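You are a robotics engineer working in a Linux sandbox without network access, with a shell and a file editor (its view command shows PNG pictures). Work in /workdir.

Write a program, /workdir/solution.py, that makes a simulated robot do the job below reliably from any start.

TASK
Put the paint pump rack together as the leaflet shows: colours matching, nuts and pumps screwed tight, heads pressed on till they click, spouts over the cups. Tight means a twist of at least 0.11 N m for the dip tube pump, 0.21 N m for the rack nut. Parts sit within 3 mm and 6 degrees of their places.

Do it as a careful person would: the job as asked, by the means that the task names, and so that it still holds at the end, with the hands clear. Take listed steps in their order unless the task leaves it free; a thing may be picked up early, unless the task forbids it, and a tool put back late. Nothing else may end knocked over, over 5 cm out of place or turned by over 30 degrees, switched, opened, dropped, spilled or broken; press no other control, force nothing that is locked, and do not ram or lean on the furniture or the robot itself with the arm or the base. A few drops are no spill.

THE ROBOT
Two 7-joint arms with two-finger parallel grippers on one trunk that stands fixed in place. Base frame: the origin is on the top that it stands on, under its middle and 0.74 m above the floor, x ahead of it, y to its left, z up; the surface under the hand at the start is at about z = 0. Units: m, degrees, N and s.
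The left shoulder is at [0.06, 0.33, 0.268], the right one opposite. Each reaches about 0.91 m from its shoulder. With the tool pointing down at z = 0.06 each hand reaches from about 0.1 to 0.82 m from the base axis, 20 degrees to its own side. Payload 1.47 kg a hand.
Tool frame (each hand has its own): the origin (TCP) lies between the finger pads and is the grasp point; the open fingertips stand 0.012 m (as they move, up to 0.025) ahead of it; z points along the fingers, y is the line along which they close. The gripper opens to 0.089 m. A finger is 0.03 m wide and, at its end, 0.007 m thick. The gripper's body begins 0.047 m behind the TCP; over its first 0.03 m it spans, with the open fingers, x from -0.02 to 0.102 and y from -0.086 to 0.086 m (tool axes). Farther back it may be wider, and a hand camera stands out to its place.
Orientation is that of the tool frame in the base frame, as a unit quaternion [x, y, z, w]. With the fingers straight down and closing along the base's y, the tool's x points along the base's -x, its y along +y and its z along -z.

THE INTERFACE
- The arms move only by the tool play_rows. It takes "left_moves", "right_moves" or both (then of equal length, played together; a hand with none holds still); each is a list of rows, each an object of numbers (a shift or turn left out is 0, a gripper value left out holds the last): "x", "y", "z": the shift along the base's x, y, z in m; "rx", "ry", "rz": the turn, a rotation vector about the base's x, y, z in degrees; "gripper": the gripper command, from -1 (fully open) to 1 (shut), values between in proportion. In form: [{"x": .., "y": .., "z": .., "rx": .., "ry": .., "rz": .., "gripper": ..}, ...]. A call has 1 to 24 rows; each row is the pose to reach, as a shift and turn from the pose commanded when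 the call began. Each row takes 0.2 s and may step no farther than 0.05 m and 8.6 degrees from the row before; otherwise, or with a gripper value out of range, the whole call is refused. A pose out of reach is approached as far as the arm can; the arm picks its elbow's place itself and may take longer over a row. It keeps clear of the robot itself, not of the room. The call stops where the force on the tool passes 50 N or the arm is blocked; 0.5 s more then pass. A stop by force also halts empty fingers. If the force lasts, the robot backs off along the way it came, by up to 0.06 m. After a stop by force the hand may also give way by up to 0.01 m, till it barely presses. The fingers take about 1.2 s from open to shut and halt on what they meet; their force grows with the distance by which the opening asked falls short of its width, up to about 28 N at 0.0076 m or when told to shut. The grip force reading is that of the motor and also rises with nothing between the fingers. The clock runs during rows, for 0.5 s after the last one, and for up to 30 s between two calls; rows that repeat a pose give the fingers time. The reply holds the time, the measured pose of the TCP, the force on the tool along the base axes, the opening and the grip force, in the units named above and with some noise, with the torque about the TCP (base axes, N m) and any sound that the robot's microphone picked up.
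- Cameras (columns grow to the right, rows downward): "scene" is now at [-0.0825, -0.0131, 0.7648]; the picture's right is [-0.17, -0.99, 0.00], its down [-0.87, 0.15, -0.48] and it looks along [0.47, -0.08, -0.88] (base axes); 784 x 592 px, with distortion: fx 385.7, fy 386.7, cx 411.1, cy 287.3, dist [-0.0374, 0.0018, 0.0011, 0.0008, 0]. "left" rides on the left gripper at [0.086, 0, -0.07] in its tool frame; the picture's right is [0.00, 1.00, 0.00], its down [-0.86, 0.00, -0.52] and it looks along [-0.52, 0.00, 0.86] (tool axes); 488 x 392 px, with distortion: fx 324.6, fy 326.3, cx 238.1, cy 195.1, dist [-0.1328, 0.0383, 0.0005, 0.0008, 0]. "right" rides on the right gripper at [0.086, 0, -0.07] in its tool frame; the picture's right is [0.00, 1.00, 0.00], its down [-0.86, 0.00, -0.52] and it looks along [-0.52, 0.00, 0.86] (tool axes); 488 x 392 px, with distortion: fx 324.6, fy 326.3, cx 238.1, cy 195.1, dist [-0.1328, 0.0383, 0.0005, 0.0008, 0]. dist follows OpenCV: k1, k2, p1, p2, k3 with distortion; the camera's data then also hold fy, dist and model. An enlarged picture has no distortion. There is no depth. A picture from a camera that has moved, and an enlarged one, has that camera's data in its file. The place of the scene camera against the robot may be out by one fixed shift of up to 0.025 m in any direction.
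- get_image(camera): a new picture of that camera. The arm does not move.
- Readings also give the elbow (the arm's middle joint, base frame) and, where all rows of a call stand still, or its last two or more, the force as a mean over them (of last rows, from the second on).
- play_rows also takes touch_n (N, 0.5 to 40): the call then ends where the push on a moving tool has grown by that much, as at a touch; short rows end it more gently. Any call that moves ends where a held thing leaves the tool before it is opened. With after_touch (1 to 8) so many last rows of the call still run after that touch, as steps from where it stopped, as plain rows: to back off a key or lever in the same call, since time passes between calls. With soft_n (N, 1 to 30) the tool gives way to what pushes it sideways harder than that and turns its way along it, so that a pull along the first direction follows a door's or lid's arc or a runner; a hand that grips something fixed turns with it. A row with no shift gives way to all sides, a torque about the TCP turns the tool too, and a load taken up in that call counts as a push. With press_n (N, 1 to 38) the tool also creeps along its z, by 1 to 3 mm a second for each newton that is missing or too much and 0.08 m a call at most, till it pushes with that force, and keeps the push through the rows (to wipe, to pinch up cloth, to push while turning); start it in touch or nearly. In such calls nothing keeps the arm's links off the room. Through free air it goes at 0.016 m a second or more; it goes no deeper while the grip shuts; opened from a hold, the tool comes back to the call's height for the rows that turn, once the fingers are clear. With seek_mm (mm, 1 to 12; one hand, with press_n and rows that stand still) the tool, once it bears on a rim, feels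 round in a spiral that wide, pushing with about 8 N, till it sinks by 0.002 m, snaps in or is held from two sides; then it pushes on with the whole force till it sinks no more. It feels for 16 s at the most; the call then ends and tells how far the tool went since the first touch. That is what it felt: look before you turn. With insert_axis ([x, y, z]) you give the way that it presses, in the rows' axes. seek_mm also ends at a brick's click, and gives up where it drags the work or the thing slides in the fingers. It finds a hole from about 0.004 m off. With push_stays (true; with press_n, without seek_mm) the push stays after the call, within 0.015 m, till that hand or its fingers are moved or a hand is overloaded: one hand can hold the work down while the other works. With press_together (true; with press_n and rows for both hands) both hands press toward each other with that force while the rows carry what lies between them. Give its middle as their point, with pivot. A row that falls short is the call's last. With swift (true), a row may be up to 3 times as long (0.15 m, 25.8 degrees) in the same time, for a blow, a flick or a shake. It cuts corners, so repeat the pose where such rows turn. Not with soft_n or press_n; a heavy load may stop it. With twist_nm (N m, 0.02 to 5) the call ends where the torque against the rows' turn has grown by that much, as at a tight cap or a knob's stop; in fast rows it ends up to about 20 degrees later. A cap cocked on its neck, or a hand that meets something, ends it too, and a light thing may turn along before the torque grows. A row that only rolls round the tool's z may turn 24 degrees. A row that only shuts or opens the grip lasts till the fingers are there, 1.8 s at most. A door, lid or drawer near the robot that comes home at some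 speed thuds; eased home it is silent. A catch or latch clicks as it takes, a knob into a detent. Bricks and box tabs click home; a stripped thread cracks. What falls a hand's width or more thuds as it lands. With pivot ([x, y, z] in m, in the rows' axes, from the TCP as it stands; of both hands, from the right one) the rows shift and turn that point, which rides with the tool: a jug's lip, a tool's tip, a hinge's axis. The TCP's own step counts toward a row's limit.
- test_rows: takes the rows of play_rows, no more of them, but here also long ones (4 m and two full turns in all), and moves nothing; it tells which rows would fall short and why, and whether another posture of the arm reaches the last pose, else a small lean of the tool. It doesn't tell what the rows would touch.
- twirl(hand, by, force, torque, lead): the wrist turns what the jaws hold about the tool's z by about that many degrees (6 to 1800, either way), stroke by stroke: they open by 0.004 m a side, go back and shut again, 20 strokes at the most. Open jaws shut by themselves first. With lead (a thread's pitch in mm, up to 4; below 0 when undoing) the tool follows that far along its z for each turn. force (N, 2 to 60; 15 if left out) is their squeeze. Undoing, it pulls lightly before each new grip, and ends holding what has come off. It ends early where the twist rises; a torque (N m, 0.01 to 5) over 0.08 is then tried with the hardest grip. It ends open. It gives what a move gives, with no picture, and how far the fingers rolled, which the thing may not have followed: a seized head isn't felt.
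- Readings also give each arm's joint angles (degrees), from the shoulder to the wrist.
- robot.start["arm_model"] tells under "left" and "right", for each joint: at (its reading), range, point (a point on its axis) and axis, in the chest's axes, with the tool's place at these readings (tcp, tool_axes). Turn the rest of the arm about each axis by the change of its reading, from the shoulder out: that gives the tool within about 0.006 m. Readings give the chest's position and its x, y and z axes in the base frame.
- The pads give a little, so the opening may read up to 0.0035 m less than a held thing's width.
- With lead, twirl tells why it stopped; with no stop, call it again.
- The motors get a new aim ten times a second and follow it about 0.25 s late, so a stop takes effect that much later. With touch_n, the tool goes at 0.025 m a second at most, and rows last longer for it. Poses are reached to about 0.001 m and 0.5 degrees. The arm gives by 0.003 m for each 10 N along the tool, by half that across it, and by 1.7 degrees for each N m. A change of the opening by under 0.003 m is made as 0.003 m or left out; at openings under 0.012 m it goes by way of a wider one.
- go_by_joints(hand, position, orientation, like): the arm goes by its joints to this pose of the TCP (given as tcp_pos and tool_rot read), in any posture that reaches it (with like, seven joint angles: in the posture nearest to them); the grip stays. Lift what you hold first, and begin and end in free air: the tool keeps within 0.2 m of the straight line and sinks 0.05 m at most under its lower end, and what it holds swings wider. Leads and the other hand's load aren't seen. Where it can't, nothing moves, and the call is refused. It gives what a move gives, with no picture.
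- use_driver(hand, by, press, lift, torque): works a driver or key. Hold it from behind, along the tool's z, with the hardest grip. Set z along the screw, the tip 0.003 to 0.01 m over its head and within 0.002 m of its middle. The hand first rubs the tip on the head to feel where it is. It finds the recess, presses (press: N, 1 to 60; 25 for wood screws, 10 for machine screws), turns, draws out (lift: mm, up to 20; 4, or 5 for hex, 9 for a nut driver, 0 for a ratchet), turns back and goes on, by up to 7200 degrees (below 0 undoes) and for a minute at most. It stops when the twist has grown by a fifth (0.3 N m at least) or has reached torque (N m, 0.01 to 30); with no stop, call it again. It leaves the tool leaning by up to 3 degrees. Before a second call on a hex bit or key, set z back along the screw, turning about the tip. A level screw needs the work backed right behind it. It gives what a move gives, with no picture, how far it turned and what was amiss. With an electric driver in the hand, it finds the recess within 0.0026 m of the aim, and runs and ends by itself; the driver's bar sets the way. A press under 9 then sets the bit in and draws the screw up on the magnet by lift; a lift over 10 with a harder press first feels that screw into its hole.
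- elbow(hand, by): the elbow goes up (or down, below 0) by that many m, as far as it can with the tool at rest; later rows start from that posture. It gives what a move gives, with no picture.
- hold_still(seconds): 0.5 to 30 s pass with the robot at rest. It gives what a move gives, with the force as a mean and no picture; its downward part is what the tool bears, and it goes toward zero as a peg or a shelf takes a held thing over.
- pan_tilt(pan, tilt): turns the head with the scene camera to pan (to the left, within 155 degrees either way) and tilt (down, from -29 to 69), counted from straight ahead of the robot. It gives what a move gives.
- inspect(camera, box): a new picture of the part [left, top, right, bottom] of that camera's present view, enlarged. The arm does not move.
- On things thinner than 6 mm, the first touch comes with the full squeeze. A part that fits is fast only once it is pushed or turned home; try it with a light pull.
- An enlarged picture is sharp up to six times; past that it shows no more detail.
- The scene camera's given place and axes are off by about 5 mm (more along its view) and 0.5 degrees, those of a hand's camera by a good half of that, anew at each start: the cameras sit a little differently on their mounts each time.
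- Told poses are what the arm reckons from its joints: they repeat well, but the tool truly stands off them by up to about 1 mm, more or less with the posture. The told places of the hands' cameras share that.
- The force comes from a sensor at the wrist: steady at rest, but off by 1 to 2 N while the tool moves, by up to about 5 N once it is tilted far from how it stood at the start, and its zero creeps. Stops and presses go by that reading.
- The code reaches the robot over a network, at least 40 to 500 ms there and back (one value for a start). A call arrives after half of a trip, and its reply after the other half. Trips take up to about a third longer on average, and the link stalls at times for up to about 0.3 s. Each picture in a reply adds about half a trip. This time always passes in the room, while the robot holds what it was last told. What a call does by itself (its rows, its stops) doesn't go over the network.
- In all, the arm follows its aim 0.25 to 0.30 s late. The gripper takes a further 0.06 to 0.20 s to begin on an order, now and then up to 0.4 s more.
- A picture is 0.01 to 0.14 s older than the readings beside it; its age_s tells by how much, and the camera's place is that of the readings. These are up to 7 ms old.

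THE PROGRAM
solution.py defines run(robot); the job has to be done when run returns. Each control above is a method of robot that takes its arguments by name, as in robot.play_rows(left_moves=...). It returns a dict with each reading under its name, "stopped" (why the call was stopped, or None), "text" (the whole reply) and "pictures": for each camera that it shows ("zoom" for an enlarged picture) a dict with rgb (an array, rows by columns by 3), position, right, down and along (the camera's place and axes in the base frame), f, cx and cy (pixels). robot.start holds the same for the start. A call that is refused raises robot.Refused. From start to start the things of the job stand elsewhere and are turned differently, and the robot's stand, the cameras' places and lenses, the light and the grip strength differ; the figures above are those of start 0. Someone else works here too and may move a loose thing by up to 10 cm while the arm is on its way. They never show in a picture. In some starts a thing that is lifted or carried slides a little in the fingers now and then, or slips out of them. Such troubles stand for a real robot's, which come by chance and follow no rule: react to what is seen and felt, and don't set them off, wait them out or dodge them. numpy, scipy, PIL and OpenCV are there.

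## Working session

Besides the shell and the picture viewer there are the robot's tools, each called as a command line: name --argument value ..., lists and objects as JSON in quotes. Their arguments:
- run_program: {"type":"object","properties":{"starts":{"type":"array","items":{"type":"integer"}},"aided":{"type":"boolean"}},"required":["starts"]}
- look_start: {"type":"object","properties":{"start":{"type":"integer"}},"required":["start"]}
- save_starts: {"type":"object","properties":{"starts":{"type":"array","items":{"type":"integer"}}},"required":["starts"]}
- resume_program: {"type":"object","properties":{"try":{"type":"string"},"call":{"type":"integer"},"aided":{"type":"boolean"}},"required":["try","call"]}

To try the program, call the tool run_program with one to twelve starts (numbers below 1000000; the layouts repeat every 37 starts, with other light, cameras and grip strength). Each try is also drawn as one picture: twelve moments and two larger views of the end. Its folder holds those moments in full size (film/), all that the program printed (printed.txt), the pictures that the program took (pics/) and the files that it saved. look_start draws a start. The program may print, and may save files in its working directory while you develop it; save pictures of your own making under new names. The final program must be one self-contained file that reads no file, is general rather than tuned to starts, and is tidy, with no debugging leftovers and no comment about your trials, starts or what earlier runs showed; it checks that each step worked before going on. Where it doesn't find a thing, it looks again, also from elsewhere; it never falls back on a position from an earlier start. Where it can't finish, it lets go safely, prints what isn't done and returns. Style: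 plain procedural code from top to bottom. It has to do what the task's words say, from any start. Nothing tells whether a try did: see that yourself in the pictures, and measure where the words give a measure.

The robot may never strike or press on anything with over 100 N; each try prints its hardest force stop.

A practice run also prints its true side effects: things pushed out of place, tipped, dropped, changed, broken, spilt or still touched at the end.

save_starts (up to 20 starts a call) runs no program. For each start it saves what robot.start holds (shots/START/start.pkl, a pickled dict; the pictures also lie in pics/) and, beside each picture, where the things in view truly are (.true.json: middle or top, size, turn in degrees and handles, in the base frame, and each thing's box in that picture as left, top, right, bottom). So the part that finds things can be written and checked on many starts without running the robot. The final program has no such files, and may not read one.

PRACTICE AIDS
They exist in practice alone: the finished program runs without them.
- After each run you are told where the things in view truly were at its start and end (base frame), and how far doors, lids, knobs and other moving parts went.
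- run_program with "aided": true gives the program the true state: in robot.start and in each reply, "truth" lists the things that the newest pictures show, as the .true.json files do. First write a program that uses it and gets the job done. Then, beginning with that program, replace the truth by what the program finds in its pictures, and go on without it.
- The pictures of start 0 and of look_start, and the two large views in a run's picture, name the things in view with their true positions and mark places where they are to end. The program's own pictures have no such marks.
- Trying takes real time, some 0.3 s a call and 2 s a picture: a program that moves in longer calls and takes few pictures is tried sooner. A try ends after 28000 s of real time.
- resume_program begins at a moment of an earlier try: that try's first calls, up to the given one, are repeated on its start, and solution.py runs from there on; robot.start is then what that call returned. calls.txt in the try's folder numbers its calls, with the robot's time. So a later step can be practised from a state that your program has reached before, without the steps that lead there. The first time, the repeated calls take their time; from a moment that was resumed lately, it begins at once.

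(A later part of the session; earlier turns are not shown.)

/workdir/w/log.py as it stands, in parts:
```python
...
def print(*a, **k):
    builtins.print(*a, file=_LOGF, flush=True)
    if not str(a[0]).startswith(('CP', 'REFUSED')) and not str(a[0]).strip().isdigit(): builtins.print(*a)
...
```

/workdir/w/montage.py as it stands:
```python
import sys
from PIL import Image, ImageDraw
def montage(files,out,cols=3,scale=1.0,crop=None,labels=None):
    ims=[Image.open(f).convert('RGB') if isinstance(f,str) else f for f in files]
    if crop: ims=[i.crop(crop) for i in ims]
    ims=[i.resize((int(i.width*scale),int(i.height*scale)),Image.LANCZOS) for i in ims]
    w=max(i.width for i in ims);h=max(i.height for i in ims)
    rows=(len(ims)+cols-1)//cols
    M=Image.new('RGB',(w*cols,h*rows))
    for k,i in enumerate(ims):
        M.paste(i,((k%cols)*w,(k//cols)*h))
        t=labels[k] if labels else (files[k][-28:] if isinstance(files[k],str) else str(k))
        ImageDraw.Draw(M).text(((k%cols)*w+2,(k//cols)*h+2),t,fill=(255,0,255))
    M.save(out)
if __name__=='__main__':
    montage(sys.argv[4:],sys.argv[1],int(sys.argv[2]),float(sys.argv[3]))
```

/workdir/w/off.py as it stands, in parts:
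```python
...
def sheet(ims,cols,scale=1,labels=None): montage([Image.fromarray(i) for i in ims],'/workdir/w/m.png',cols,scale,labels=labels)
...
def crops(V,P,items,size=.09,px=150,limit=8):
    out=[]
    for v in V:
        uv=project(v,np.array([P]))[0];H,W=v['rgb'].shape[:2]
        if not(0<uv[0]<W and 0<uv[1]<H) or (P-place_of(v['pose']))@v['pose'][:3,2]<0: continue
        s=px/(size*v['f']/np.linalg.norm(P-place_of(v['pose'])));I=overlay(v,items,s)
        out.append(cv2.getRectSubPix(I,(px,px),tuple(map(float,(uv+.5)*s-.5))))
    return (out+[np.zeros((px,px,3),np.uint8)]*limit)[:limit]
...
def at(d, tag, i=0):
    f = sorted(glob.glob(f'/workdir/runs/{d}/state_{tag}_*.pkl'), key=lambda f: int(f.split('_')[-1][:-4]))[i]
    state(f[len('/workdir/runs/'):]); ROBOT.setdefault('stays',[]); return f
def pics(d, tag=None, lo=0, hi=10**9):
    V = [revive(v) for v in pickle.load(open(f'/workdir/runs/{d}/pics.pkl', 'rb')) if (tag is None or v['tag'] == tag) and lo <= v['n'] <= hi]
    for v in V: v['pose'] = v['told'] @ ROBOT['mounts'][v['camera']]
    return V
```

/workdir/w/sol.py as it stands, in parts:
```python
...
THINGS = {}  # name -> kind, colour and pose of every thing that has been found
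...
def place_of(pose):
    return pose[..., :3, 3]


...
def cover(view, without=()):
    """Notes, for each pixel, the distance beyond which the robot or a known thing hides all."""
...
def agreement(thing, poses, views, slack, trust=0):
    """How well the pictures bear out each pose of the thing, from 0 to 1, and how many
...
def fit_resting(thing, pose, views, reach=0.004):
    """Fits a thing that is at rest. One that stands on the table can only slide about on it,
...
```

View /workdir/runs/054_start587/film.png

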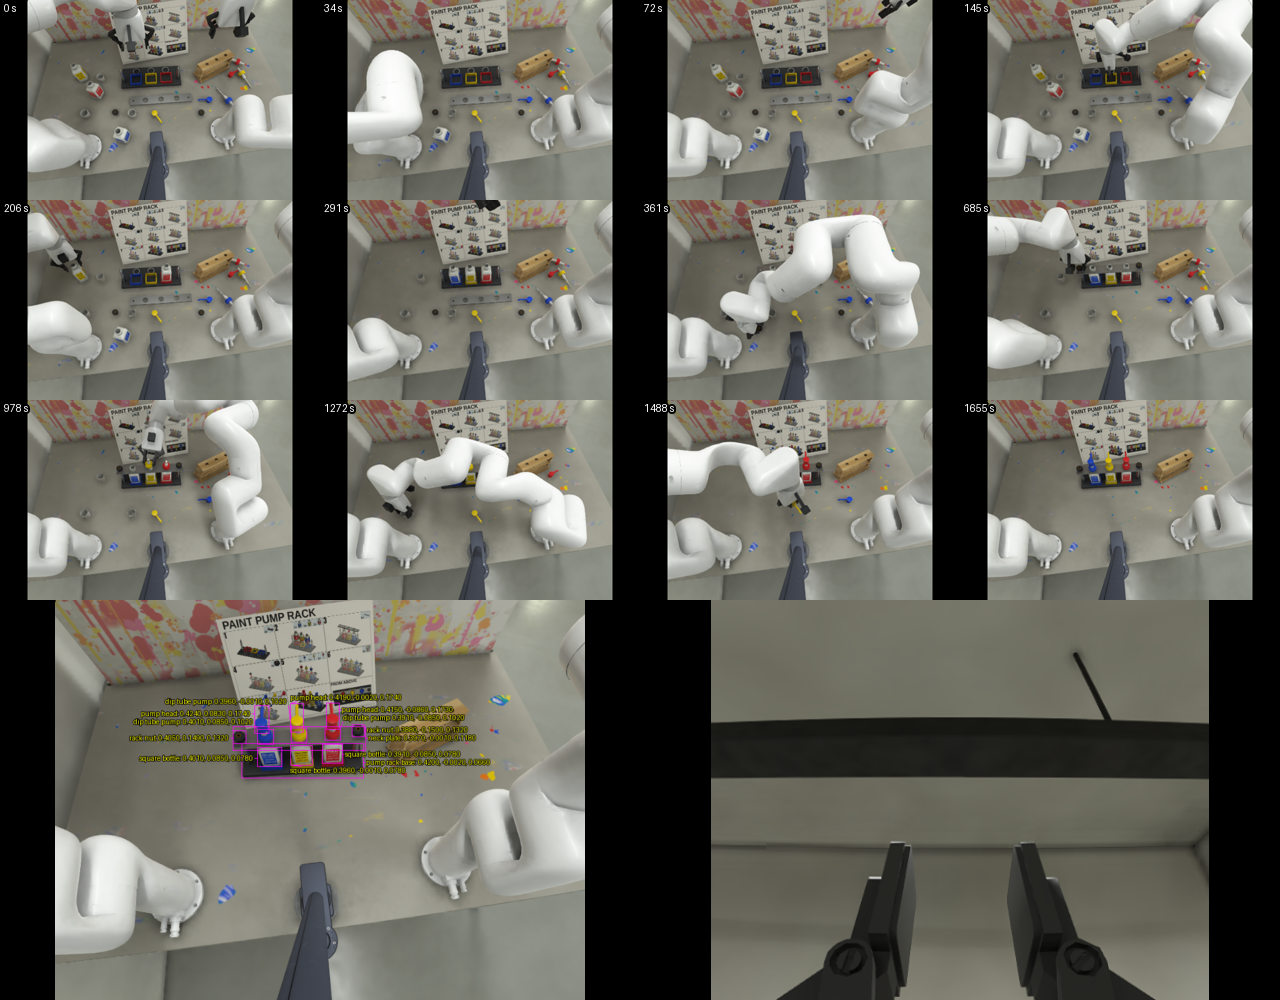

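```bash
cd /workdir/w; ./brief.sh 054 566 555 556 557 2>&1 | grep -v "None$" | cut -c1-190 | head -120; grep -n -A32 "CP yellow_head" ../runs/054_start587/log.txt | cut -c1-220 | head -50
```

```text
== 566
nut_2@266  652 thread_takes False [0.1, -0.2, -0.9] w 0.0308
red_pump@325  879 match rack 2 0.19 ([0.262, -0.15, 0.0], 0)
yellow_pump@394  992 plan yellow pump ('left', 9.6, 0.014, 0.038, 'lean', 75, 'way', [-0.009, 0.029, 0.003])
blue_pump@456  1186 match rack 2 0.10 ([0.365, -0.085, 0.0], 0)
blue_pump@456 tries 3 6.9
yellow_head@687  1568 ! go_by_joints the held thing left the tool; the commanded pose is now the measured one
yellow_head@687 yellow head: the left arm was stopped: the held thing left the tool; the commanded pose is now the measured one
recover@706  1572 find yellow head
recover@706  1602 match yellow head 4 0.75 ([0.195, -0.231, 0.025], 179)
recover@706  1619 match yellow head 3 0.80 ([0.194, -0.231, 0.026], 179)
recover@706  1619 found yellow head [ 0.194 -0.231 0.026] [ 0.01 -0.01 -1. ]
yellow_head@739  1633 plan yellow head relay z 0.033 tilt 90 ('right', 6.6, 0.014, 0.026, 'lean', 165)
yellow_head@739  1700 match yellow head 2 0.72 ([0.203, 0.049, 0.013], 85)
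yellow_head@739  1700 recheck yellow head True ([2.0, 2.0, -10.4], [4.5, -0.2, 9.6])
yellow_head@739  1700 plan yellow head relay z 0.002 tilt 25 ('left', 7.2, 0.014, 0.008, 'lean', 80)
yellow_head@739  1727 recheck yellow head True ([2.4, 5.3, -0.6], [2.3, -1.0, -1.3])
yellow_head@739  1734 recheck yellow head True ([-2.4, -5.2, 1.8], [-2.2, 1.2, 1.3])
yellow_head@739  1738 plan yellow head relay z 0.002 tilt 25 ('left', 7.2, 0.014, 0.008, 'lean', 80)
yellow_head@739  1747 recheck yellow head True ([2.5, 5.5, -1.5], [2.4, -1.2, -1.0])
yellow_head@739  1747 plan yellow head relay z 0.015 tilt 90 ('right', 3.2, 0.014, 0.026, 'lean', 75)
yellow_head@739  1775 recheck yellow head True ([-3.2, -5.4, 1.0], [-2.5, 0.8, 1.0])
yellow_head@739  1775 plan yellow head relay z 0.002 tilt 25 ('right', 7.4, 0.014, 0.008, 'lean', 80)
yellow_head@739  1786 recheck yellow head True ([2.3, 5.9, -1.6], [2.2, -0.6, -1.1])
yellow_head@739  1786 plan yellow head relay z 0.015 tilt 90 ('right', 3.2, 0.014, 0.027, 'lean', 90)
yellow_head@739  1808 recheck yellow head True ([-2.4, -4.9, 1.6], [-4.0, 0.8, 0.3])
yellow_head@739  1813 plan yellow head relay z 0.002 tilt 25 ('right', 7.2, 0.014, 0.008, 'lean', 80)
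yellow_head@739  1822 recheck yellow head True ([2.2, 6.1, -2.2], [1.6, -1.1, -1.8])
yellow_head@739  1822 plan yellow head relay z 0.015 tilt 90 ('left', 4.0, 0.014, 0.027, 'lean', 90)
yellow_head@739  1850 recheck yellow head True ([-1.5, -6.3, 1.8], [-1.6, 1.0, 1.8])
yellow_head@739  1850 plan yellow head relay z 0.002 tilt 25 ('right', 9.8, 0.014, 0.008, 'lean', 81)
yellow_head@739  1906 recheck yellow head True ([1.0, 0.7, -1.2], [15.5, 0.9, 10.6])
yellow_head@739  1923 recheck yellow head True ([0.2, -1.4, -2.3], [9.7, -2.8, 6.0])
yellow_head@739  1930 match yellow head 2 0.70 ([0.162, -0.092, 0.0], 0)
yellow_head@739  1930 recheck yellow head True ([49.0, 18.9, 2.6], [-1.0, -1.5, 2.7])
blue_head@924 The rack is put together.
== 555
nut_2@259  543 plan nut 2 relay z 0.000 tilt 0 ('right', 2.7, 0.014, 0.03, 'lean', 30)
nut_2@259  569 match nut 2 2 0.18 ([0.102, 0.202, 0.06], 87)
nut_2@259  576 plan nut 2 relay z 0.000 tilt 0 ('right', 2.4, 0.014, 0.03, 'lean', 30)
nut_2@259  588 match nut 2 2 0.21 ([0.132, 0.221, 0.054], 81)
nut_2@259  595 plan nut 2 relay z 0.000 tilt 0 ('left', 2.8, 0.014, 0.03, 'lean', 30)
nut_2@259  619 match nut 2 2 0.21 ([0.113, 0.185, 0.064], 86)
nut_2@259  626 plan nut 2 relay z 0.000 tilt 0 ('left', 2.8, 0.014, 0.03, 'lean', 30)
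nut_2@259  638 match nut 2 2 0.17 ([0.137, 0.203, 0.065], 106)
nut_2@259  645 plan nut 2 relay z 0.000 tilt 0 ('right', 3.8, 0.014, 0.03, 'lean', 15)
red_pump@388  909 plan red pump relay z 0.019 tilt 90 ('right', 1.0, 0.014, 0.016, 'lean', 135)
red_pump@388  940 hold 0.60 ([0.6, -7.3, 5.8], [3.4, 0.9, 0.3]) w 0.0159
yellow_pump@482  1094 plan yellow pump ('right', 13.4, 0.014, 0.038, 'lean', 75, 'way', [0.03, 0.0, 0.03])
blue_pump@541  1252 ! play_rows stopped in row 1 (left hand): the force on the tool changed by as much as was asked
blue_pump@541 blue pump: the fingers do not get round the blue pump
cup_3@682  1514 ! play_rows stopped in row 2 (left hand): the held thing left the tool; the commanded pose is now the measured one
cup_3@682 cup 3: the cup 3 is not between the fingers as it should be
recover@698  1518 find cup 3
recover@698  1547 match cup 3 4 0.63 ([0.132, 0.174, 0.0], 0)
recover@698  1583 match cup 3 3 0.70 ([0.132, 0.175, -0.0], 0)
recover@698  1583 found cup 3 [ 0.132 0.175 -0. ] [-0. 0. 1.]
blue_head@883  1777 plan blue head relay z 0.000 tilt 0 ('right', 2.3, 0.014, 0.029, 'lean', 45)
blue_head@883  1814 hold 0.43 ([4.4, -4.0, 1.7], [-6.3, -8.5, -3.1]) w 0.0288
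blue_head@883  1828 recheck blue head True ([-4.6, 3.9, -0.0], [0.0, -0.0, 3.2])
blue_head@883 The rack is put together.
== 556
plate@183  337 plan blue pump relay z 0.019 tilt 90 ('left', 1.5, 0.014, 0.038, 'lean', 90)
nut_1@254  448 plan nut 1 relay z 0.000 tilt 0 ('left', 2.7, 0.014, 0.03, 'lean', 30)
nut_1@254  464 match nut 1 2 0.54 ([0.154, -0.024, -0.0], 0)
nut_1@254  464 recheck nut 1 True ([54.1, -22.3, -0.0], [-0.0, 0.0, 0.0])
red_pump@362  924 plan red pump ('left', 10.8, 0.014, 0.038, 'lean', 75)
red_pump@362  937 match red pump 2 0.71 ([0.328, -0.305, 0.02], 80)
red_pump@362  937 recheck red pump True ([-41.6, 33.6, -24.5], [-0.1, -41.6, -57.8])
yellow_pump@434  1096 plan yellow pump ('right', 10.4, 0.014, 0.038, 'lean', 60)
blue_head@752 The rack is put together.
== 557
yellow_pump@375  1069 seat yellow pump ([1.3, 0.2, 1.0], [0.4, -0.2, -0.0]) score 0.39 seen 1.65
cup_2@526  1275 match cup 2 2 0.52 ([0.339, 0.497, -0.0], 13)
cup_2@526  1275 recheck cup 2 True ([68.4, 46.5, -0.1], [12.5, -6.5, -60.4])
cup_2@526  1286 recheck cup 2 True ([0.4, -6.6, 0.5], [-13.1, -1.0, -0.1])
red_head@616  1425 hold 0.74 ([0.4, -0.1, -0.2], [-0.1, -0.1, -2.8]) w 0.0288
blue_head@724 The rack is put together.
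129:CP yellow_head 709 t 1456.2 real 1797
130-  1456  plan yellow head  ('left', 2.0, 0.014, 0.029, 'lean', 0, 'way', [0.0, 0.0, 0.03]) cpu 0.8
131-  1491   hold 0.68 ([0.2, 0.4, 0.3], [0.0, 0.1, 0.5]) w 0.0283
132-  1498   hold 0.70 ([2.1, 0.7, 4.6], [0.4, 16.7, -0.1]) w 0.0283
133-  1501   hold 0.67 ([-0.0, 0.1, -0.2], [-0.2, -0.0, -0.2]) w 0.0283
134-  1507   hold 0.66 ([-0.1, 0.0, 0.2], [0.0, -0.1, -0.0]) w 0.0283
135-  1522   push False [0.4, 0.4, -1.3] F [-2.3, 2.7, 22.2]
136-  1534   push False [-6.3, -0.7, 16.9] F [3.0, -2.7, 19.1]
137-  1537   stem_enters True [-1.1, 1.4, -25.6] F [-1.3, -0.5, 2.8] w 0.0257 
138-  1542   ! play_rows stopped in row 3 (left hand): the held thing left the tool; the commanded pose is now the measured one
139-  1559   ! play_rows heard: snap | stops so far: 1, the hardest at 50 N | stopped in row 1 (left hand): the force on the tool passed its limit at 50 N (the readings are from after the stop); the commanded pose is now
140-  1559   push True [-0.2, -0.3, 0.7] F [0.4, -0.6, 1.2]
141-  1560   ! play_rows stops so far: 1, the hardest at 50 N
142-  1560   seat yellow head ([0.2, -0.1, -1.0], [-0.9, 0.2, -4.5]) score 0.78 seen 2.20
143-  1563   ! go_by_joints stops so far: 1, the hardest at 50 N
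144-  1565   ! go_by_joints stops so far: 1, the hardest at 50 N
145-  1567   ! go_by_joints stops so far: 1, the hardest at 50 N
146-  1570   ! go_by_joints stops so far: 1, the hardest at 50 N
147-  1571   ! play_rows stops so far: 1, the hardest at 50 N
148-  1572   ! play_rows stops so far: 1, the hardest at 50 N
149-  1578   ! play_rows stops so far: 1, the hardest at 50 N
150-  1579   ! play_rows stops so far: 1, the hardest at 50 N
151-  1580   ! play_rows stops so far: 1, the hardest at 50 N
152-  1581   ! play_rows stops so far: 1, the hardest at 50 N
153-  1583   ! play_rows stops so far: 1, the hardest at 50 N
154-  1584   ! play_rows stops so far: 1, the hardest at 50 N
155-  1586   ! play_rows stops so far: 1, the hardest at 50 N
156-  1587   ! play_rows stops so far: 1, the hardest at 50 N
157-  1588   ! play_rows stops so far: 1, the hardest at 50 N
158-  1588   seat yellow head ([1.0, -0.1, -2.8], [-0.4, 0.2, -0.1]) score 0.73 seen 2.25
159-CP blue_head 824 t 1588.2 real 2001
160-  1588  plan blue head  ('left', 2.2, 0.014, 0.029, 'lean', 0, 'way', [0.0, 0.0, 0.03]) cpu 0.8
161-  1592   ! go_by_joints stops so far: 1, the hardest at 50 N
```

```bash
cd /workdir/w; grep -A34 "CP nut_2" ../runs/054_start555/log.txt | cut -c1-200; cat ../src/75_watch.py
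```

```text
CP nut_2 259 t 543.0 real 843
   543  plan nut 2  None cpu 0.3
   543  plan nut 2 relay z 0.000 tilt 0 ('right', 2.7, 0.014, 0.03, 'lean', 30, 'way', [0.0, 0.0, 0.03]) cpu 3.5
   569    match nut 2 2 0.18 ([0.102, 0.202, 0.06], 87)
   569   recheck nut 2 None ([0.0, 0.0, 0.0], [0.0, 0.0, -0.0])
   576  plan nut 2  None cpu 0.3
   576  plan nut 2 relay z 0.000 tilt 0 ('right', 2.4, 0.014, 0.03, 'lean', 30, 'way', [0.0, 0.0, 0.03]) cpu 3.7
   588    match nut 2 2 0.21 ([0.132, 0.221, 0.054], 81)
   588   recheck nut 2 None ([0.0, 0.0, 0.0], [0.0, -0.0, 0.0])
   595  plan nut 2  None cpu 0.2
   595  plan nut 2 relay z 0.000 tilt 0 ('left', 2.8, 0.014, 0.03, 'lean', 30, 'way', [0.0, 0.0, 0.03]) cpu 3.8
   619    match nut 2 2 0.21 ([0.113, 0.185, 0.064], 86)
   619   recheck nut 2 None ([0.0, -0.0, 0.0], [0.0, 0.0, 0.0])
   626  plan nut 2  None cpu 0.3
   626  plan nut 2 relay z 0.000 tilt 0 ('left', 2.8, 0.014, 0.03, 'lean', 30, 'way', [0.0, 0.0, 0.03]) cpu 3.9
   638    match nut 2 2 0.17 ([0.137, 0.203, 0.065], 106)
   638   recheck nut 2 None ([-0.0, 0.0, 0.0], [0.0, -0.0, -0.0])
   645  plan nut 2  None cpu 0.3
   645  plan nut 2 relay z 0.000 tilt 0 ('right', 3.8, 0.014, 0.03, 'lean', 15, 'way', [0.0, 0.0, 0.03]) cpu 4.1
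   682   set_down nut 2
   685   hold 0.61 ([-0.5, 0.6, -0.5], [0.2, 0.2, -0.0]) w 0.0296
   699  plan nut 2  ('right', 1.0, 0.014, 0.03, 'lean', 0, 'way', [0.0, 0.0, 0.03]) cpu 0.3
   727   hold 0.71 ([-0.7, 0.3, -0.7], [0.1, 0.1, 0.0]) w 0.03
   733   hold 0.65 ([0.3, -0.2, 0.1], [-0.0, 0.0, 0.0]) w 0.03
   738   is_down True [-0.2, 0.3, -2.5] F [-1.1, -0.3, 1.5] w 0.03 
   748    roll 270 sank 0.90 j7 -130
   748   thread_takes True [-0.2, 0.4, -3.4] F [-3.1, -1.3, 6.5] w 0.03 
   818   twirl z 0.1547 fingers rolled: 960.0 | strokes: 6
   882   twirl z 0.1523 fingers rolled: 900.0 | strokes: 6
   907   twirl z 0.1529 fingers rolled: 37.0 | strokes: 2 | stopped: the twist at the wrist rose to the torque asked for
   909   seat nut 2 ([0.3, 0.2, 0.2], [-0.1, -0.3, -0.0]) score 0.60 seen 2.33
CP red_pump 388 t 908.6 real 1214
   909  plan red pump  None cpu 0.3
   909  plan red pump relay z 0.019 tilt 90 ('right', 1.0, 0.014, 0.016, 'lean', 135, 'way', [0.0, 0.0, 0.03]) cpu 2.6
   916   recheck stand True ([-2.5, 0.7, 0.0], [-0.0, 0.0, 0.4])
# ---------------------------------------------------------------- keeping track

def bearing(azimuth, tilt):
    return (turn(Z, azimuth) @ turn(Y, tilt))[:3, 2]


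def view_of(point, direction, reach, hands=HANDS):
    """A list with a hand's picture of the point, or an empty one if no camera gets there."""
    try:
        return [picture(aim_camera(np.array(point), direction, reach, list(HELD) or hands))]
    except Trouble:
        return []


def find_rack():
    pan, tilt = ROBOT["reading"]["head pan, tilt"]
    for left, down in ((0, 0), (20, 0), (-20, 0), (0, -15)):
        if left or down:
            command("pan_tilt", pan=pan + left, tilt=tilt + down)
        view = ROBOT["lenses"]["scene"] = picture("scene")
        if search("rack", [view], ((0.1, 0.7), both(0.55))):
            return place_of(THINGS["rack"]["pose"])
    raise Trouble("the rack is nowhere to be seen")


def survey():
    """Looks over the whole table, a second time from other places if something is missing."""
    for hand in HANDS:
        park(hand)
    rack = find_rack()
    views = [close_up("scene", rack + 0.04 * Z, 0.45)]
    views += [close_up("scene", np.array([0.33, rack[1] + y, 0.03]), 0.65) for y in both(0.38)]
    for hand in HANDS:
        side = -MIRROR[hand]
        for azimuth, tilt in ((180, 40), (90 * side, 35), (30 * side, 10)):
            views += view_of(rack + 0.03 * Z, bearing(azimuth, tilt), 0.33, [hand])
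        for x, y in ((0.52, 0.14), (0.32, 0.14), (0.12, 0.14), (0.15, 0.45), (0.35, 0.45),
                     (0.55, 0.45)):
            views += view_of((x, rack[1] + side * y, 0), Z, 0.43, [hand])
    calibrate(views)
    if search_table(views):
        search_table(views + second_views(0.4))
    ROBOT["surveyed"] = True
    align_cameras(views + [view for hand in HANDS for view in rolled_views(hand)])
    ROBOT["backdrop"] = [backdrop_of(view) for view in views]
    ROBOT["rack at first"] = THINGS["rack"]["pose"]


def rolled_views(hand):
    """Close pictures of the rack, taken from one place with the wrist rolled all round."""
    rolls = np.copysign(1, joints_of(hand)[6]) * np.array([135, 45, -45, -135])
    for height in (0.09, 0.13, 0.17, 0.21):
        tool = THINGS["rack"]["pose"] @ shift(-0.02, 0, height) @ turn(Y, 180)
        tools, solids = tool @ turn(Z, np.arange(0, 360, 20)), obstacles(hand)
        joints, costs = postures(hand, tools[:, None], solids)
        gap = solids_gap(balls_at(tools, tool_balls(hand)), solids).min()
        if costs.min() < np.inf and gap > 0.01:
            views = []
            for roll in rolls:
                bring(hand, np.r_[joints[costs.argmin(), 0, :6], roll])
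                views.append(picture(hand))
            return views
    return []


def second_views(reach):
    middle = place_of(THINGS["rack"]["pose"])[1]
    return [view for y in (0.55, 0.3, 0.02, -0.3, -0.55) for x in (0.15, 0.35, 0.55)
            for view in view_of((x, middle + y, 0), bearing(60 * np.sign(-y), 15), reach)]


def recheck(name, views):
    """Fits a resting thing anew, or seeks it close by, and tells whether its place is still known.
    It does not count as gone where little of it is in sight, or it was wrongly missed before."""
    thing = THINGS[name]
    for view in views:
        cover(view, (name,))
    poses = [fit_resting(thing, thing["pose"], views, 0.003)]
    if name == "rack":
        poses.append(fit(thing, thing["pose"], views, (0.0015, 0.0015, 0, 0, 0, 0.4), 0.002)[0])
    scores, seen = agreement(thing, np.array(poses), views, 0.0006, trust=1)
    best = -1 if scores[-1] > scores[0] - 0.05 else 0
    pose, score, seen = poses[best], scores[best], seen[best]
    if seen < 0.35:
        return True
    if score > SURE:
        note(name, pose)
        return True
    return (search(name, views, around(place_of(pose), 0.12), True, 1.5 * SURE)
            or seen < len(looks(thing)[0]) / 500 or thing.get("wrongly missed"))


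def views_round(point, reach, directions):
    return [view for azimuth, tilt in directions
            for view in view_of(point, bearing(azimuth, tilt), reach)]


def closer_look(name, views, area):
    """Looks closely at the best match for a thing; returns the evidence then, and its pose."""
    score, pose = best_match(name, views, area, True)
    if score < 0.7 * SURE:
        return score, pose
    heart = place_of(pose @ shift(z=HEARTS.get(WANTED[name][0], 0.03)))
    large = name in ("rack", "plate")
    close = views_round(heart, 0.34 if large else 0.24, ((60, 30), (180, 30), (300, 30)))
    views += close
    return best_match(name, close, around(heart, 0.1 if large else 0.04), True)


def places_to_look(last):
    """More and more pictures, each lot with its area: round the pose that a thing last had,
    all over the table, and into the nooks of the rack and the stand."""
    if last is not None:
        place = place_of(last) * (1, 1, 0) + 0.02 * Z
        yield views_round(place, 0.36, ((0, 0), (0, 35), (120, 35), (240, 35))), around(place, 0.22)
    yield second_views(0.38), table_area()
    for host in {"rack", "stand"} & set(THINGS):
        place = place_of(THINGS[host]["pose"]) + 0.02 * Z
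        yield views_round(place, 0.33, [(a, 55) for a in range(0, 360, 45)]), around(place, 0.25)


def find(name):
    """Looks for a thing till it is seen well, and returns the pictures taken on the way."""
    last = (THINGS[name] if name == "rack" else THINGS.pop(name, {})).get("pose")
    views, best = [], (0, None)
    for more, area in places_to_look(last):
        views += more
        best = max(best, closer_look(name, views, area), key=lambda match: match[0])
        if best[0] > 1.5 * SURE:
            break
    if best[0] < SURE:
        raise Trouble(f"the {name} is nowhere to be seen")
    note(name, best[1])
    THINGS[name]["wrongly missed"] = last is not None and distance(last, best[1]) < 0.006
    return views


def looks_at(hand, point, width):
    return [close_up(hand, point, width), close_up("scene", point, width)]


def spout_turn(thing, pose, views):
    """The turn about its axis that brings a head's spout to where the pictures show it."""
    if thing["kind"] != "head":
        return np.eye(4)
    angles = np.arange(-15, 16)
    scores, _ = agreement(thing, pose @ turn(Z, angles), views, 0.0008)
    return turn(Z, angles[np.argmax(scores - np.abs(angles) / 500)])


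def measure_hold(hand, views):
    """Finds how the thing lies in the fingers, where it may have slid or swung."""
    name, hold = HELD[hand]
    thing, tool = THINGS[name], tool_of(hand)
    for view in views:
        cover(view, (name,))
    hold = hold @ spout_turn(thing, tool @ hold, views)
    pads = tool @ shift(z=0.012)
    swivel = 2 if thing["kind"] == "head" else 0.5
    aside = 0.05 if thing["kind"] == "nut" else 1  # a nut is too small to show how far off it is
    kept, _ = fit(thing, tool @ hold, views, (0.001, 0.0005, 0.001, 0.4, 0.6, swivel), 0.002, pads)
    steps = np.linspace(-0.015, 0.015, 11)
    x, z, pitch = combinations(aside * steps, steps, range(-30, 31, 5))
    poses = pads @ shift(x, 0, z) @ turn(Y, pitch) @ np.linalg.inv(pads) @ tool @ hold
    scores = agreement(thing, poses, views, 0.002)[0] - 5 * np.hypot(x, z) - np.abs(pitch) / 600
    slid, _ = fit(thing, poses[scores.argmax()], views,
                  (0.002 * aside, 0.0007, 0.002, 0.7, 6, swivel), 0.003, pads)
    scores, _ = agreement(thing, np.array([kept, slid]), views, 0.0006)
    has_slid = scores[1] > max(scores[0] + 0.07, 0.85 * SURE)
    HELD[hand] = name, np.linalg.inv(tool) @ (slid if has_slid else kept)
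    return scores.max()
```

```bash
cd /workdir/w; cat off.py; cat r3.py; cat ../src/50_camera.py
```

```text
import sys,pickle,os; sys.path.insert(0,'/workdir/w')
exec(open('/workdir/w/sol.py').read()); exec(open('/workdir/w/aid.py').read())
from PIL import Image
from montage import montage
def offline(s=0):
    class R: start=pickle.load(open(f'/workdir/shots/{s}/start.pkl','rb'))
    THINGS.clear();HELD.clear();wake(R)
import glob
def survey_data(d):
    TR,start=pickle.load(open(d+'/truth.pkl','rb'))
    class R: pass
    R.start=start;THINGS.clear();HELD.clear();wake(R)
    return TR,[revive(v) for v in pickle.load(open(d+'/pics.pkl','rb'))]
def sheet(ims,cols,scale=1,labels=None): montage([Image.fromarray(i) for i in ims],'/workdir/w/m.png',cols,scale,labels=labels)
def found(d):
    TR,_=survey_data(d);V,T,M=pickle.load(open(d+'/found.pkl','rb'));THINGS.update(T);ROBOT['mounts'].update(M)
    return TR,[revive(v) for v in V]
def crops(V,P,items,size=.09,px=150,limit=8):
    out=[]
    for v in V:
        uv=project(v,np.array([P]))[0];H,W=v['rgb'].shape[:2]
        if not(0<uv[0]<W and 0<uv[1]<H) or (P-place_of(v['pose']))@v['pose'][:3,2]<0: continue
        s=px/(size*v['f']/np.linalg.norm(P-place_of(v['pose'])));I=overlay(v,items,s)
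        out.append(cv2.getRectSubPix(I,(px,px),tuple(map(float,(uv+.5)*s-.5))))
    return (out+[np.zeros((px,px,3),np.uint8)]*limit)[:limit]
def load(d, state='survey'):
    d = '/workdir/runs/' + d
    t, h, r, c = pickle.load(open(f'{d}/state_{state}.pkl', 'rb')); THINGS.clear(); HELD.clear(); THINGS.update(t); HELD.update(h); ROBOT.update(r)
    V = [revive(v) for v in pickle.load(open(d + '/pics.pkl', 'rb'))]
    for v in V: v['pose'] = v['told'] @ ROBOT['mounts'][v['camera']]
    return V
def mounts(): return {c: rel(m, np.eye(4)) for c, m in ROBOT['mounts'].items()}
def residuals(thing, pose, views, reach=0.0015):
    rows, _ = looks(thing); out = []
    for k, v in enumerate(views):
        p, n, sh = outline(rows, (place_of(v['pose']) - place_of(pose)) @ pose[:3, :3]); P, N = carried(pose, p), rotated(pose, n)
        sh &= in_sight(v, P, project(v, P))
        if sh.sum() < 6: continue
        off, st, px = find_edges(v, P[sh], N[sh], rows[sh, 15:18], reach)
        out += [(k, i, o, s, *nn) for i, o, s, nn in zip(np.flatnonzero(sh), off, st, n[sh]) if s > 0.08]
    return np.array(out), rows
def state(path):
    t, h, r, c = pickle.load(open('/workdir/runs/' + path, 'rb')); THINGS.clear(); HELD.clear(); THINGS.update(t); HELD.update(h); ROBOT.update(r)
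def topmap(extra=(), name='/workdir/w/m.png', s=800):
    I = np.full((int(0.9 * s), int(1.5 * s), 3), 255, np.uint8); y0 = place_of(THINGS['rack']['pose'])[1]
    def draw(b, col):
        for x, y, z, r in b[np.argsort(b[:, 2])]: cv2.circle(I, (int((0.75 + y0 - y) * s), int((0.8 - x) * s)), max(int(r * s), 1), col, -1 if col != (0, 200, 0) else 1)
    for so in robot_solids(): draw(balls_in(so, 0.02), (200, 200, 200))
    for n, t in THINGS.items(): draw(balls_at(t['pose'], thing_balls(t['kind'])), {'red': (0, 0, 255), 'blue': (255, 0, 0), 'yellow': (0, 200, 230)}.get(t['colour'], {'stand': (100, 160, 200), 'plate': (150, 150, 150), 'leaflet': (220, 220, 180)}.get(t['kind'], (60, 60, 60))))
    for b in extra: draw(b, (0, 200, 0))
    cv2.imwrite(name, I); return I
def at(d, tag, i=0):
    f = sorted(glob.glob(f'/workdir/runs/{d}/state_{tag}_*.pkl'), key=lambda f: int(f.split('_')[-1][:-4]))[i]
    state(f[len('/workdir/runs/'):]); ROBOT.setdefault('stays',[]); return f
def pics(d, tag=None, lo=0, hi=10**9):
    V = [revive(v) for v in pickle.load(open(f'/workdir/runs/{d}/pics.pkl', 'rb')) if (tag is None or v['tag'] == tag) and lo <= v['n'] <= hi]
    for v in V: v['pose'] = v['told'] @ ROBOT['mounts'][v['camera']]
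    return V
def run(robot):
    import os, glob
    s = int(os.getcwd().split('start')[-1])
    d, call, last = RESUME[s]
    path = glob.glob('/workdir/runs/%s/state_*_%d.pkl' % (d, call))[0]
    restore(robot, path[len('/workdir/runs/'):]); ROBOT['reading'] = robot.start; ROBOT['failures'] = []
    load_backdrop(BACK.get(d, d))
    STEPS[:] = STEPS[:STEPS.index(last) + 1]
    THINGS[last].pop('seat', None)
    global PATIENCE; PATIENCE = ROBOT['reading']['time'] + 700
    try:
        assemble()
        for hand in HANDS: stow(hand)
        print('missing', missing())
    finally: checkpoint('end'); save()
BACK = {'042_start3012': '041_start3012'}
RESUME = {546: ('048_start546', 420, 'yellow pump'), 530: ('048_start530', 816, 'yellow head'), 539: ('048_start539', 266, 'nut 2')}
# ---------------------------------------------------------------- cameras
# A view holds a picture with its camera's data; camera poses have x right, y down and z along.

def project(view, points):
    """The pixels at which the points show."""
    local = (points - place_of(view["pose"])) @ view["pose"][:3, :3]
    x, y = np.moveaxis(local[..., :2] / np.maximum(local[..., 2:], 1e-3), -1, 0)
    k1, k2, p1, p2, k3 = view["dist"]
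    r2 = np.minimum(x * x + y * y, 2.5)
    scale = 1 + r2 * (k1 + r2 * (k2 + r2 * k3))
    column = view["cx"] + view["f"] * (x * scale + 2 * p1 * x * y + p2 * (r2 + 2 * x * x))
    row = view["cy"] + view["fy"] * (y * scale + 2 * p2 * x * y + p1 * (r2 + 2 * y * y))
    return np.stack([column, row], -1)


def camera_pose(shot):
    pose = shift(*shot["position"])
    axes = np.transpose([shot[key] for key in ("right", "down", "along")])
    pose[:3, :3] = Rotation.from_matrix(axes).as_matrix()
    return pose


def as_view(camera, shot):
    tools = {hand: tool_of(hand) for hand in HANDS}
    robot = [part for hand in HANDS for part in (
        balls_at(tools[hand], hand_balls(opening_of(hand))), *arm_balls(hand, joints_of(hand)))]
    robot += [balls_in(solid, 0.03) for solid in robot_solids(0) if place_of(solid[0])[2] < 0.6]
    told = camera_pose(shot)
    image = shot["rgb"] / ROBOT["white"][camera]
    return {"camera": camera, "image": np.float32(image / np.percentile(image.mean(2), 60)),
            "told": told, "pose": told @ ROBOT["mounts"][camera], "tools": tools,
            "held": dict(HELD), "robot": np.concatenate(robot),
            "f": shot["f"], "fy": shot.get("fy", shot["f"]), "cx": shot["cx"], "cy": shot["cy"],
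            "dist": shot.get("dist", np.zeros(5))}


def pose_in(view, name):
    """Where a thing was when the picture was taken."""
    for hand, (held, hold) in view["held"].items():
        if held == name:
            return view["tools"][hand] @ hold
    return THINGS[name]["pose"]


def picture(camera):
    return as_view(camera, command("get_image", camera=camera)["pictures"][camera])


def enlargement(camera, box):
    return as_view(camera, command("inspect", camera=camera, box=box)["pictures"]["zoom"])


def present_lens(camera):
    """The camera's data as it stands now, without a picture."""
    lens = dict(ROBOT["lenses"][camera])
    if camera in HANDS:
        lens["pose"] = tool_of(camera) @ lens["pose"]
    lens["pose"] = lens["pose"] @ ROBOT["mounts"][camera]
    return lens


def close_up(camera, point, width):
    """An enlarged picture of about that width round the point."""
    lens = present_lens(camera)
    size = np.array(lens["image"].shape[1::-1])
    share = width * lens["f"] / length(point - place_of(lens["pose"])) / size[0]
    if share > 0.8:
        return picture(camera)
    half = size * max(share, 1 / 6) / 2
    middle = np.clip(project(lens, point), half, size - half)
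    return enlargement(camera, np.r_[middle - half, middle + half].astype(int).tolist())


def aim_camera(point, direction, reach, hands):
    """Brings a hand's camera to look at the point from about that direction, and tells whose."""
    tilt, azimuth, roll, scale = combinations((0, 12, 25), range(0, 360, 60), range(0, 360, 30),
                                              (1, 1.3))
    keep = (tilt > 0) | (azimuth == 0)
    tilt, azimuth, roll, scale = tilt[keep], azimuth[keep], roll[keep], scale[keep]
    cameras = (shift(*point) @ turn(Z, heading(direction)) @ turn(Y, angle_between(direction, Z))
               @ turn(Z, azimuth) @ turn(Y, tilt) @ turn(Z, roll - azimuth)
               @ shift(z=reach * scale) @ turn(Y, 180))
    sight = ball_row(point + 0.02 * unit(place_of(cameras) - point), place_of(cameras), 0.006, 24)
    hidden = solids_gap(sight, thing_solids() + robot_solids(0)) < 0
    best = (np.inf,)
    for hand in hands:
        solids = obstacles(hand)
        tools = cameras @ np.linalg.inv(ROBOT["lenses"][hand]["pose"])
        costs = tilt / 12 + (scale - 1) * 3 + 6 * hidden + np.maximum(tools[:, 2, 2] + 0.6, 0) * 3
        costs[solids_gap(balls_at(tools, tool_balls(hand)), solids + TABLE) < 0.02] = np.inf
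        for chosen in np.array_split(np.argsort(costs), 13):
            if costs[chosen[0]] > best[0] - 1:
                break
            joints, strain = postures(hand, tools[chosen, None], solids)
            total = costs[chosen] + strain + np.abs(joints[:, 0] - joints_of(hand)).max(1) / 150
            best = min(best, (total.min(), hand, joints[total.argmin(), 0]), key=lambda b: b[0])
    if np.isinf(best[0]):
        raise Trouble("no camera can be brought to look there")
    bring(*best[1:])
    return best[1]


def wake(robot):
    """Takes in what the robot tells about itself at the start."""
    start = robot.start
    chest = shift(*start["chest position"])
    chest[:3, :3] = Rotation.from_matrix(np.transpose(start["chest axes"])).as_matrix()
    ROBOT.update(link=robot, reading=start, arms=start["arm_model"], chest=chest, lenses={},
                 mounts={camera: np.eye(4) for camera in (*HANDS, "scene")}, white={},
                 sounds="", failures=[], stays=[], handled=set(), surveyed=False)
    for camera in ROBOT["mounts"]:
        rgb = start["pictures"][camera]["rgb"].reshape(-1, 3) + 1.0
        rgb = rgb[rgb.sum(1) > np.median(rgb.sum(1))]
        ROBOT["white"][camera] = np.median(rgb / rgb.sum(1, keepdims=True), 0)
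        lens = ROBOT["lenses"][camera] = as_view(camera, start["pictures"][camera])
        if camera in HANDS:
            lens["pose"] = np.linalg.inv(tool_of(camera)) @ lens["pose"]
    _, y, _, radius = ROBOT["lenses"]["scene"]["robot"].T
    ROBOT["leftmost"] = max((y + radius).max() + 0.015, foot_of("left")[1] + 0.115)
```

```bash
cd /workdir/w; cat > t1.py <<'E'
from off import *
import off
d='054_start555'
at(d,'nut_2')
V=pics(d,'nut 2',259,312)
print(len(V),[(v['n'],v['camera']) for v in V])
t=THINGS['nut 2']; P=place_of(t['pose']); print(P)
ims=[];labels=[]
for v in V:
    cover(v,('nut 2',))
    s,seen=agreement(t,t['pose'][None],[v],0.0006,trust=1)
    p=fit_resting(t,t['pose'],[v],0.003)
    s2,seen2=agreement(t,p[None],[v],0.0006,trust=1)
    c=crops([v],P+0.01*Z,[(t,t['pose'])],0.14,200,1)[0]
    ims.append(c);labels.append('%d %s %.2f %.2f|%.2f'%(v['n'],v['camera'][0],s[0],seen[0],s2[0]))
sheet(ims,6,1,labels)
E
timeout 300 python3 t1.py
```

```text
16 [(266, 'right'), (267, 'scene'), (270, 'right'), (271, 'scene'), (277, 'right'), (278, 'scene'), (281, 'right'), (282, 'scene'), (292, 'left'), (293, 'scene'), (296, 'left'), (297, 'scene'), (303, 'left'), (304, 'scene'), (307, 'left'), (308, 'scene')]
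[0.1311 0.2431 0.    ]
```

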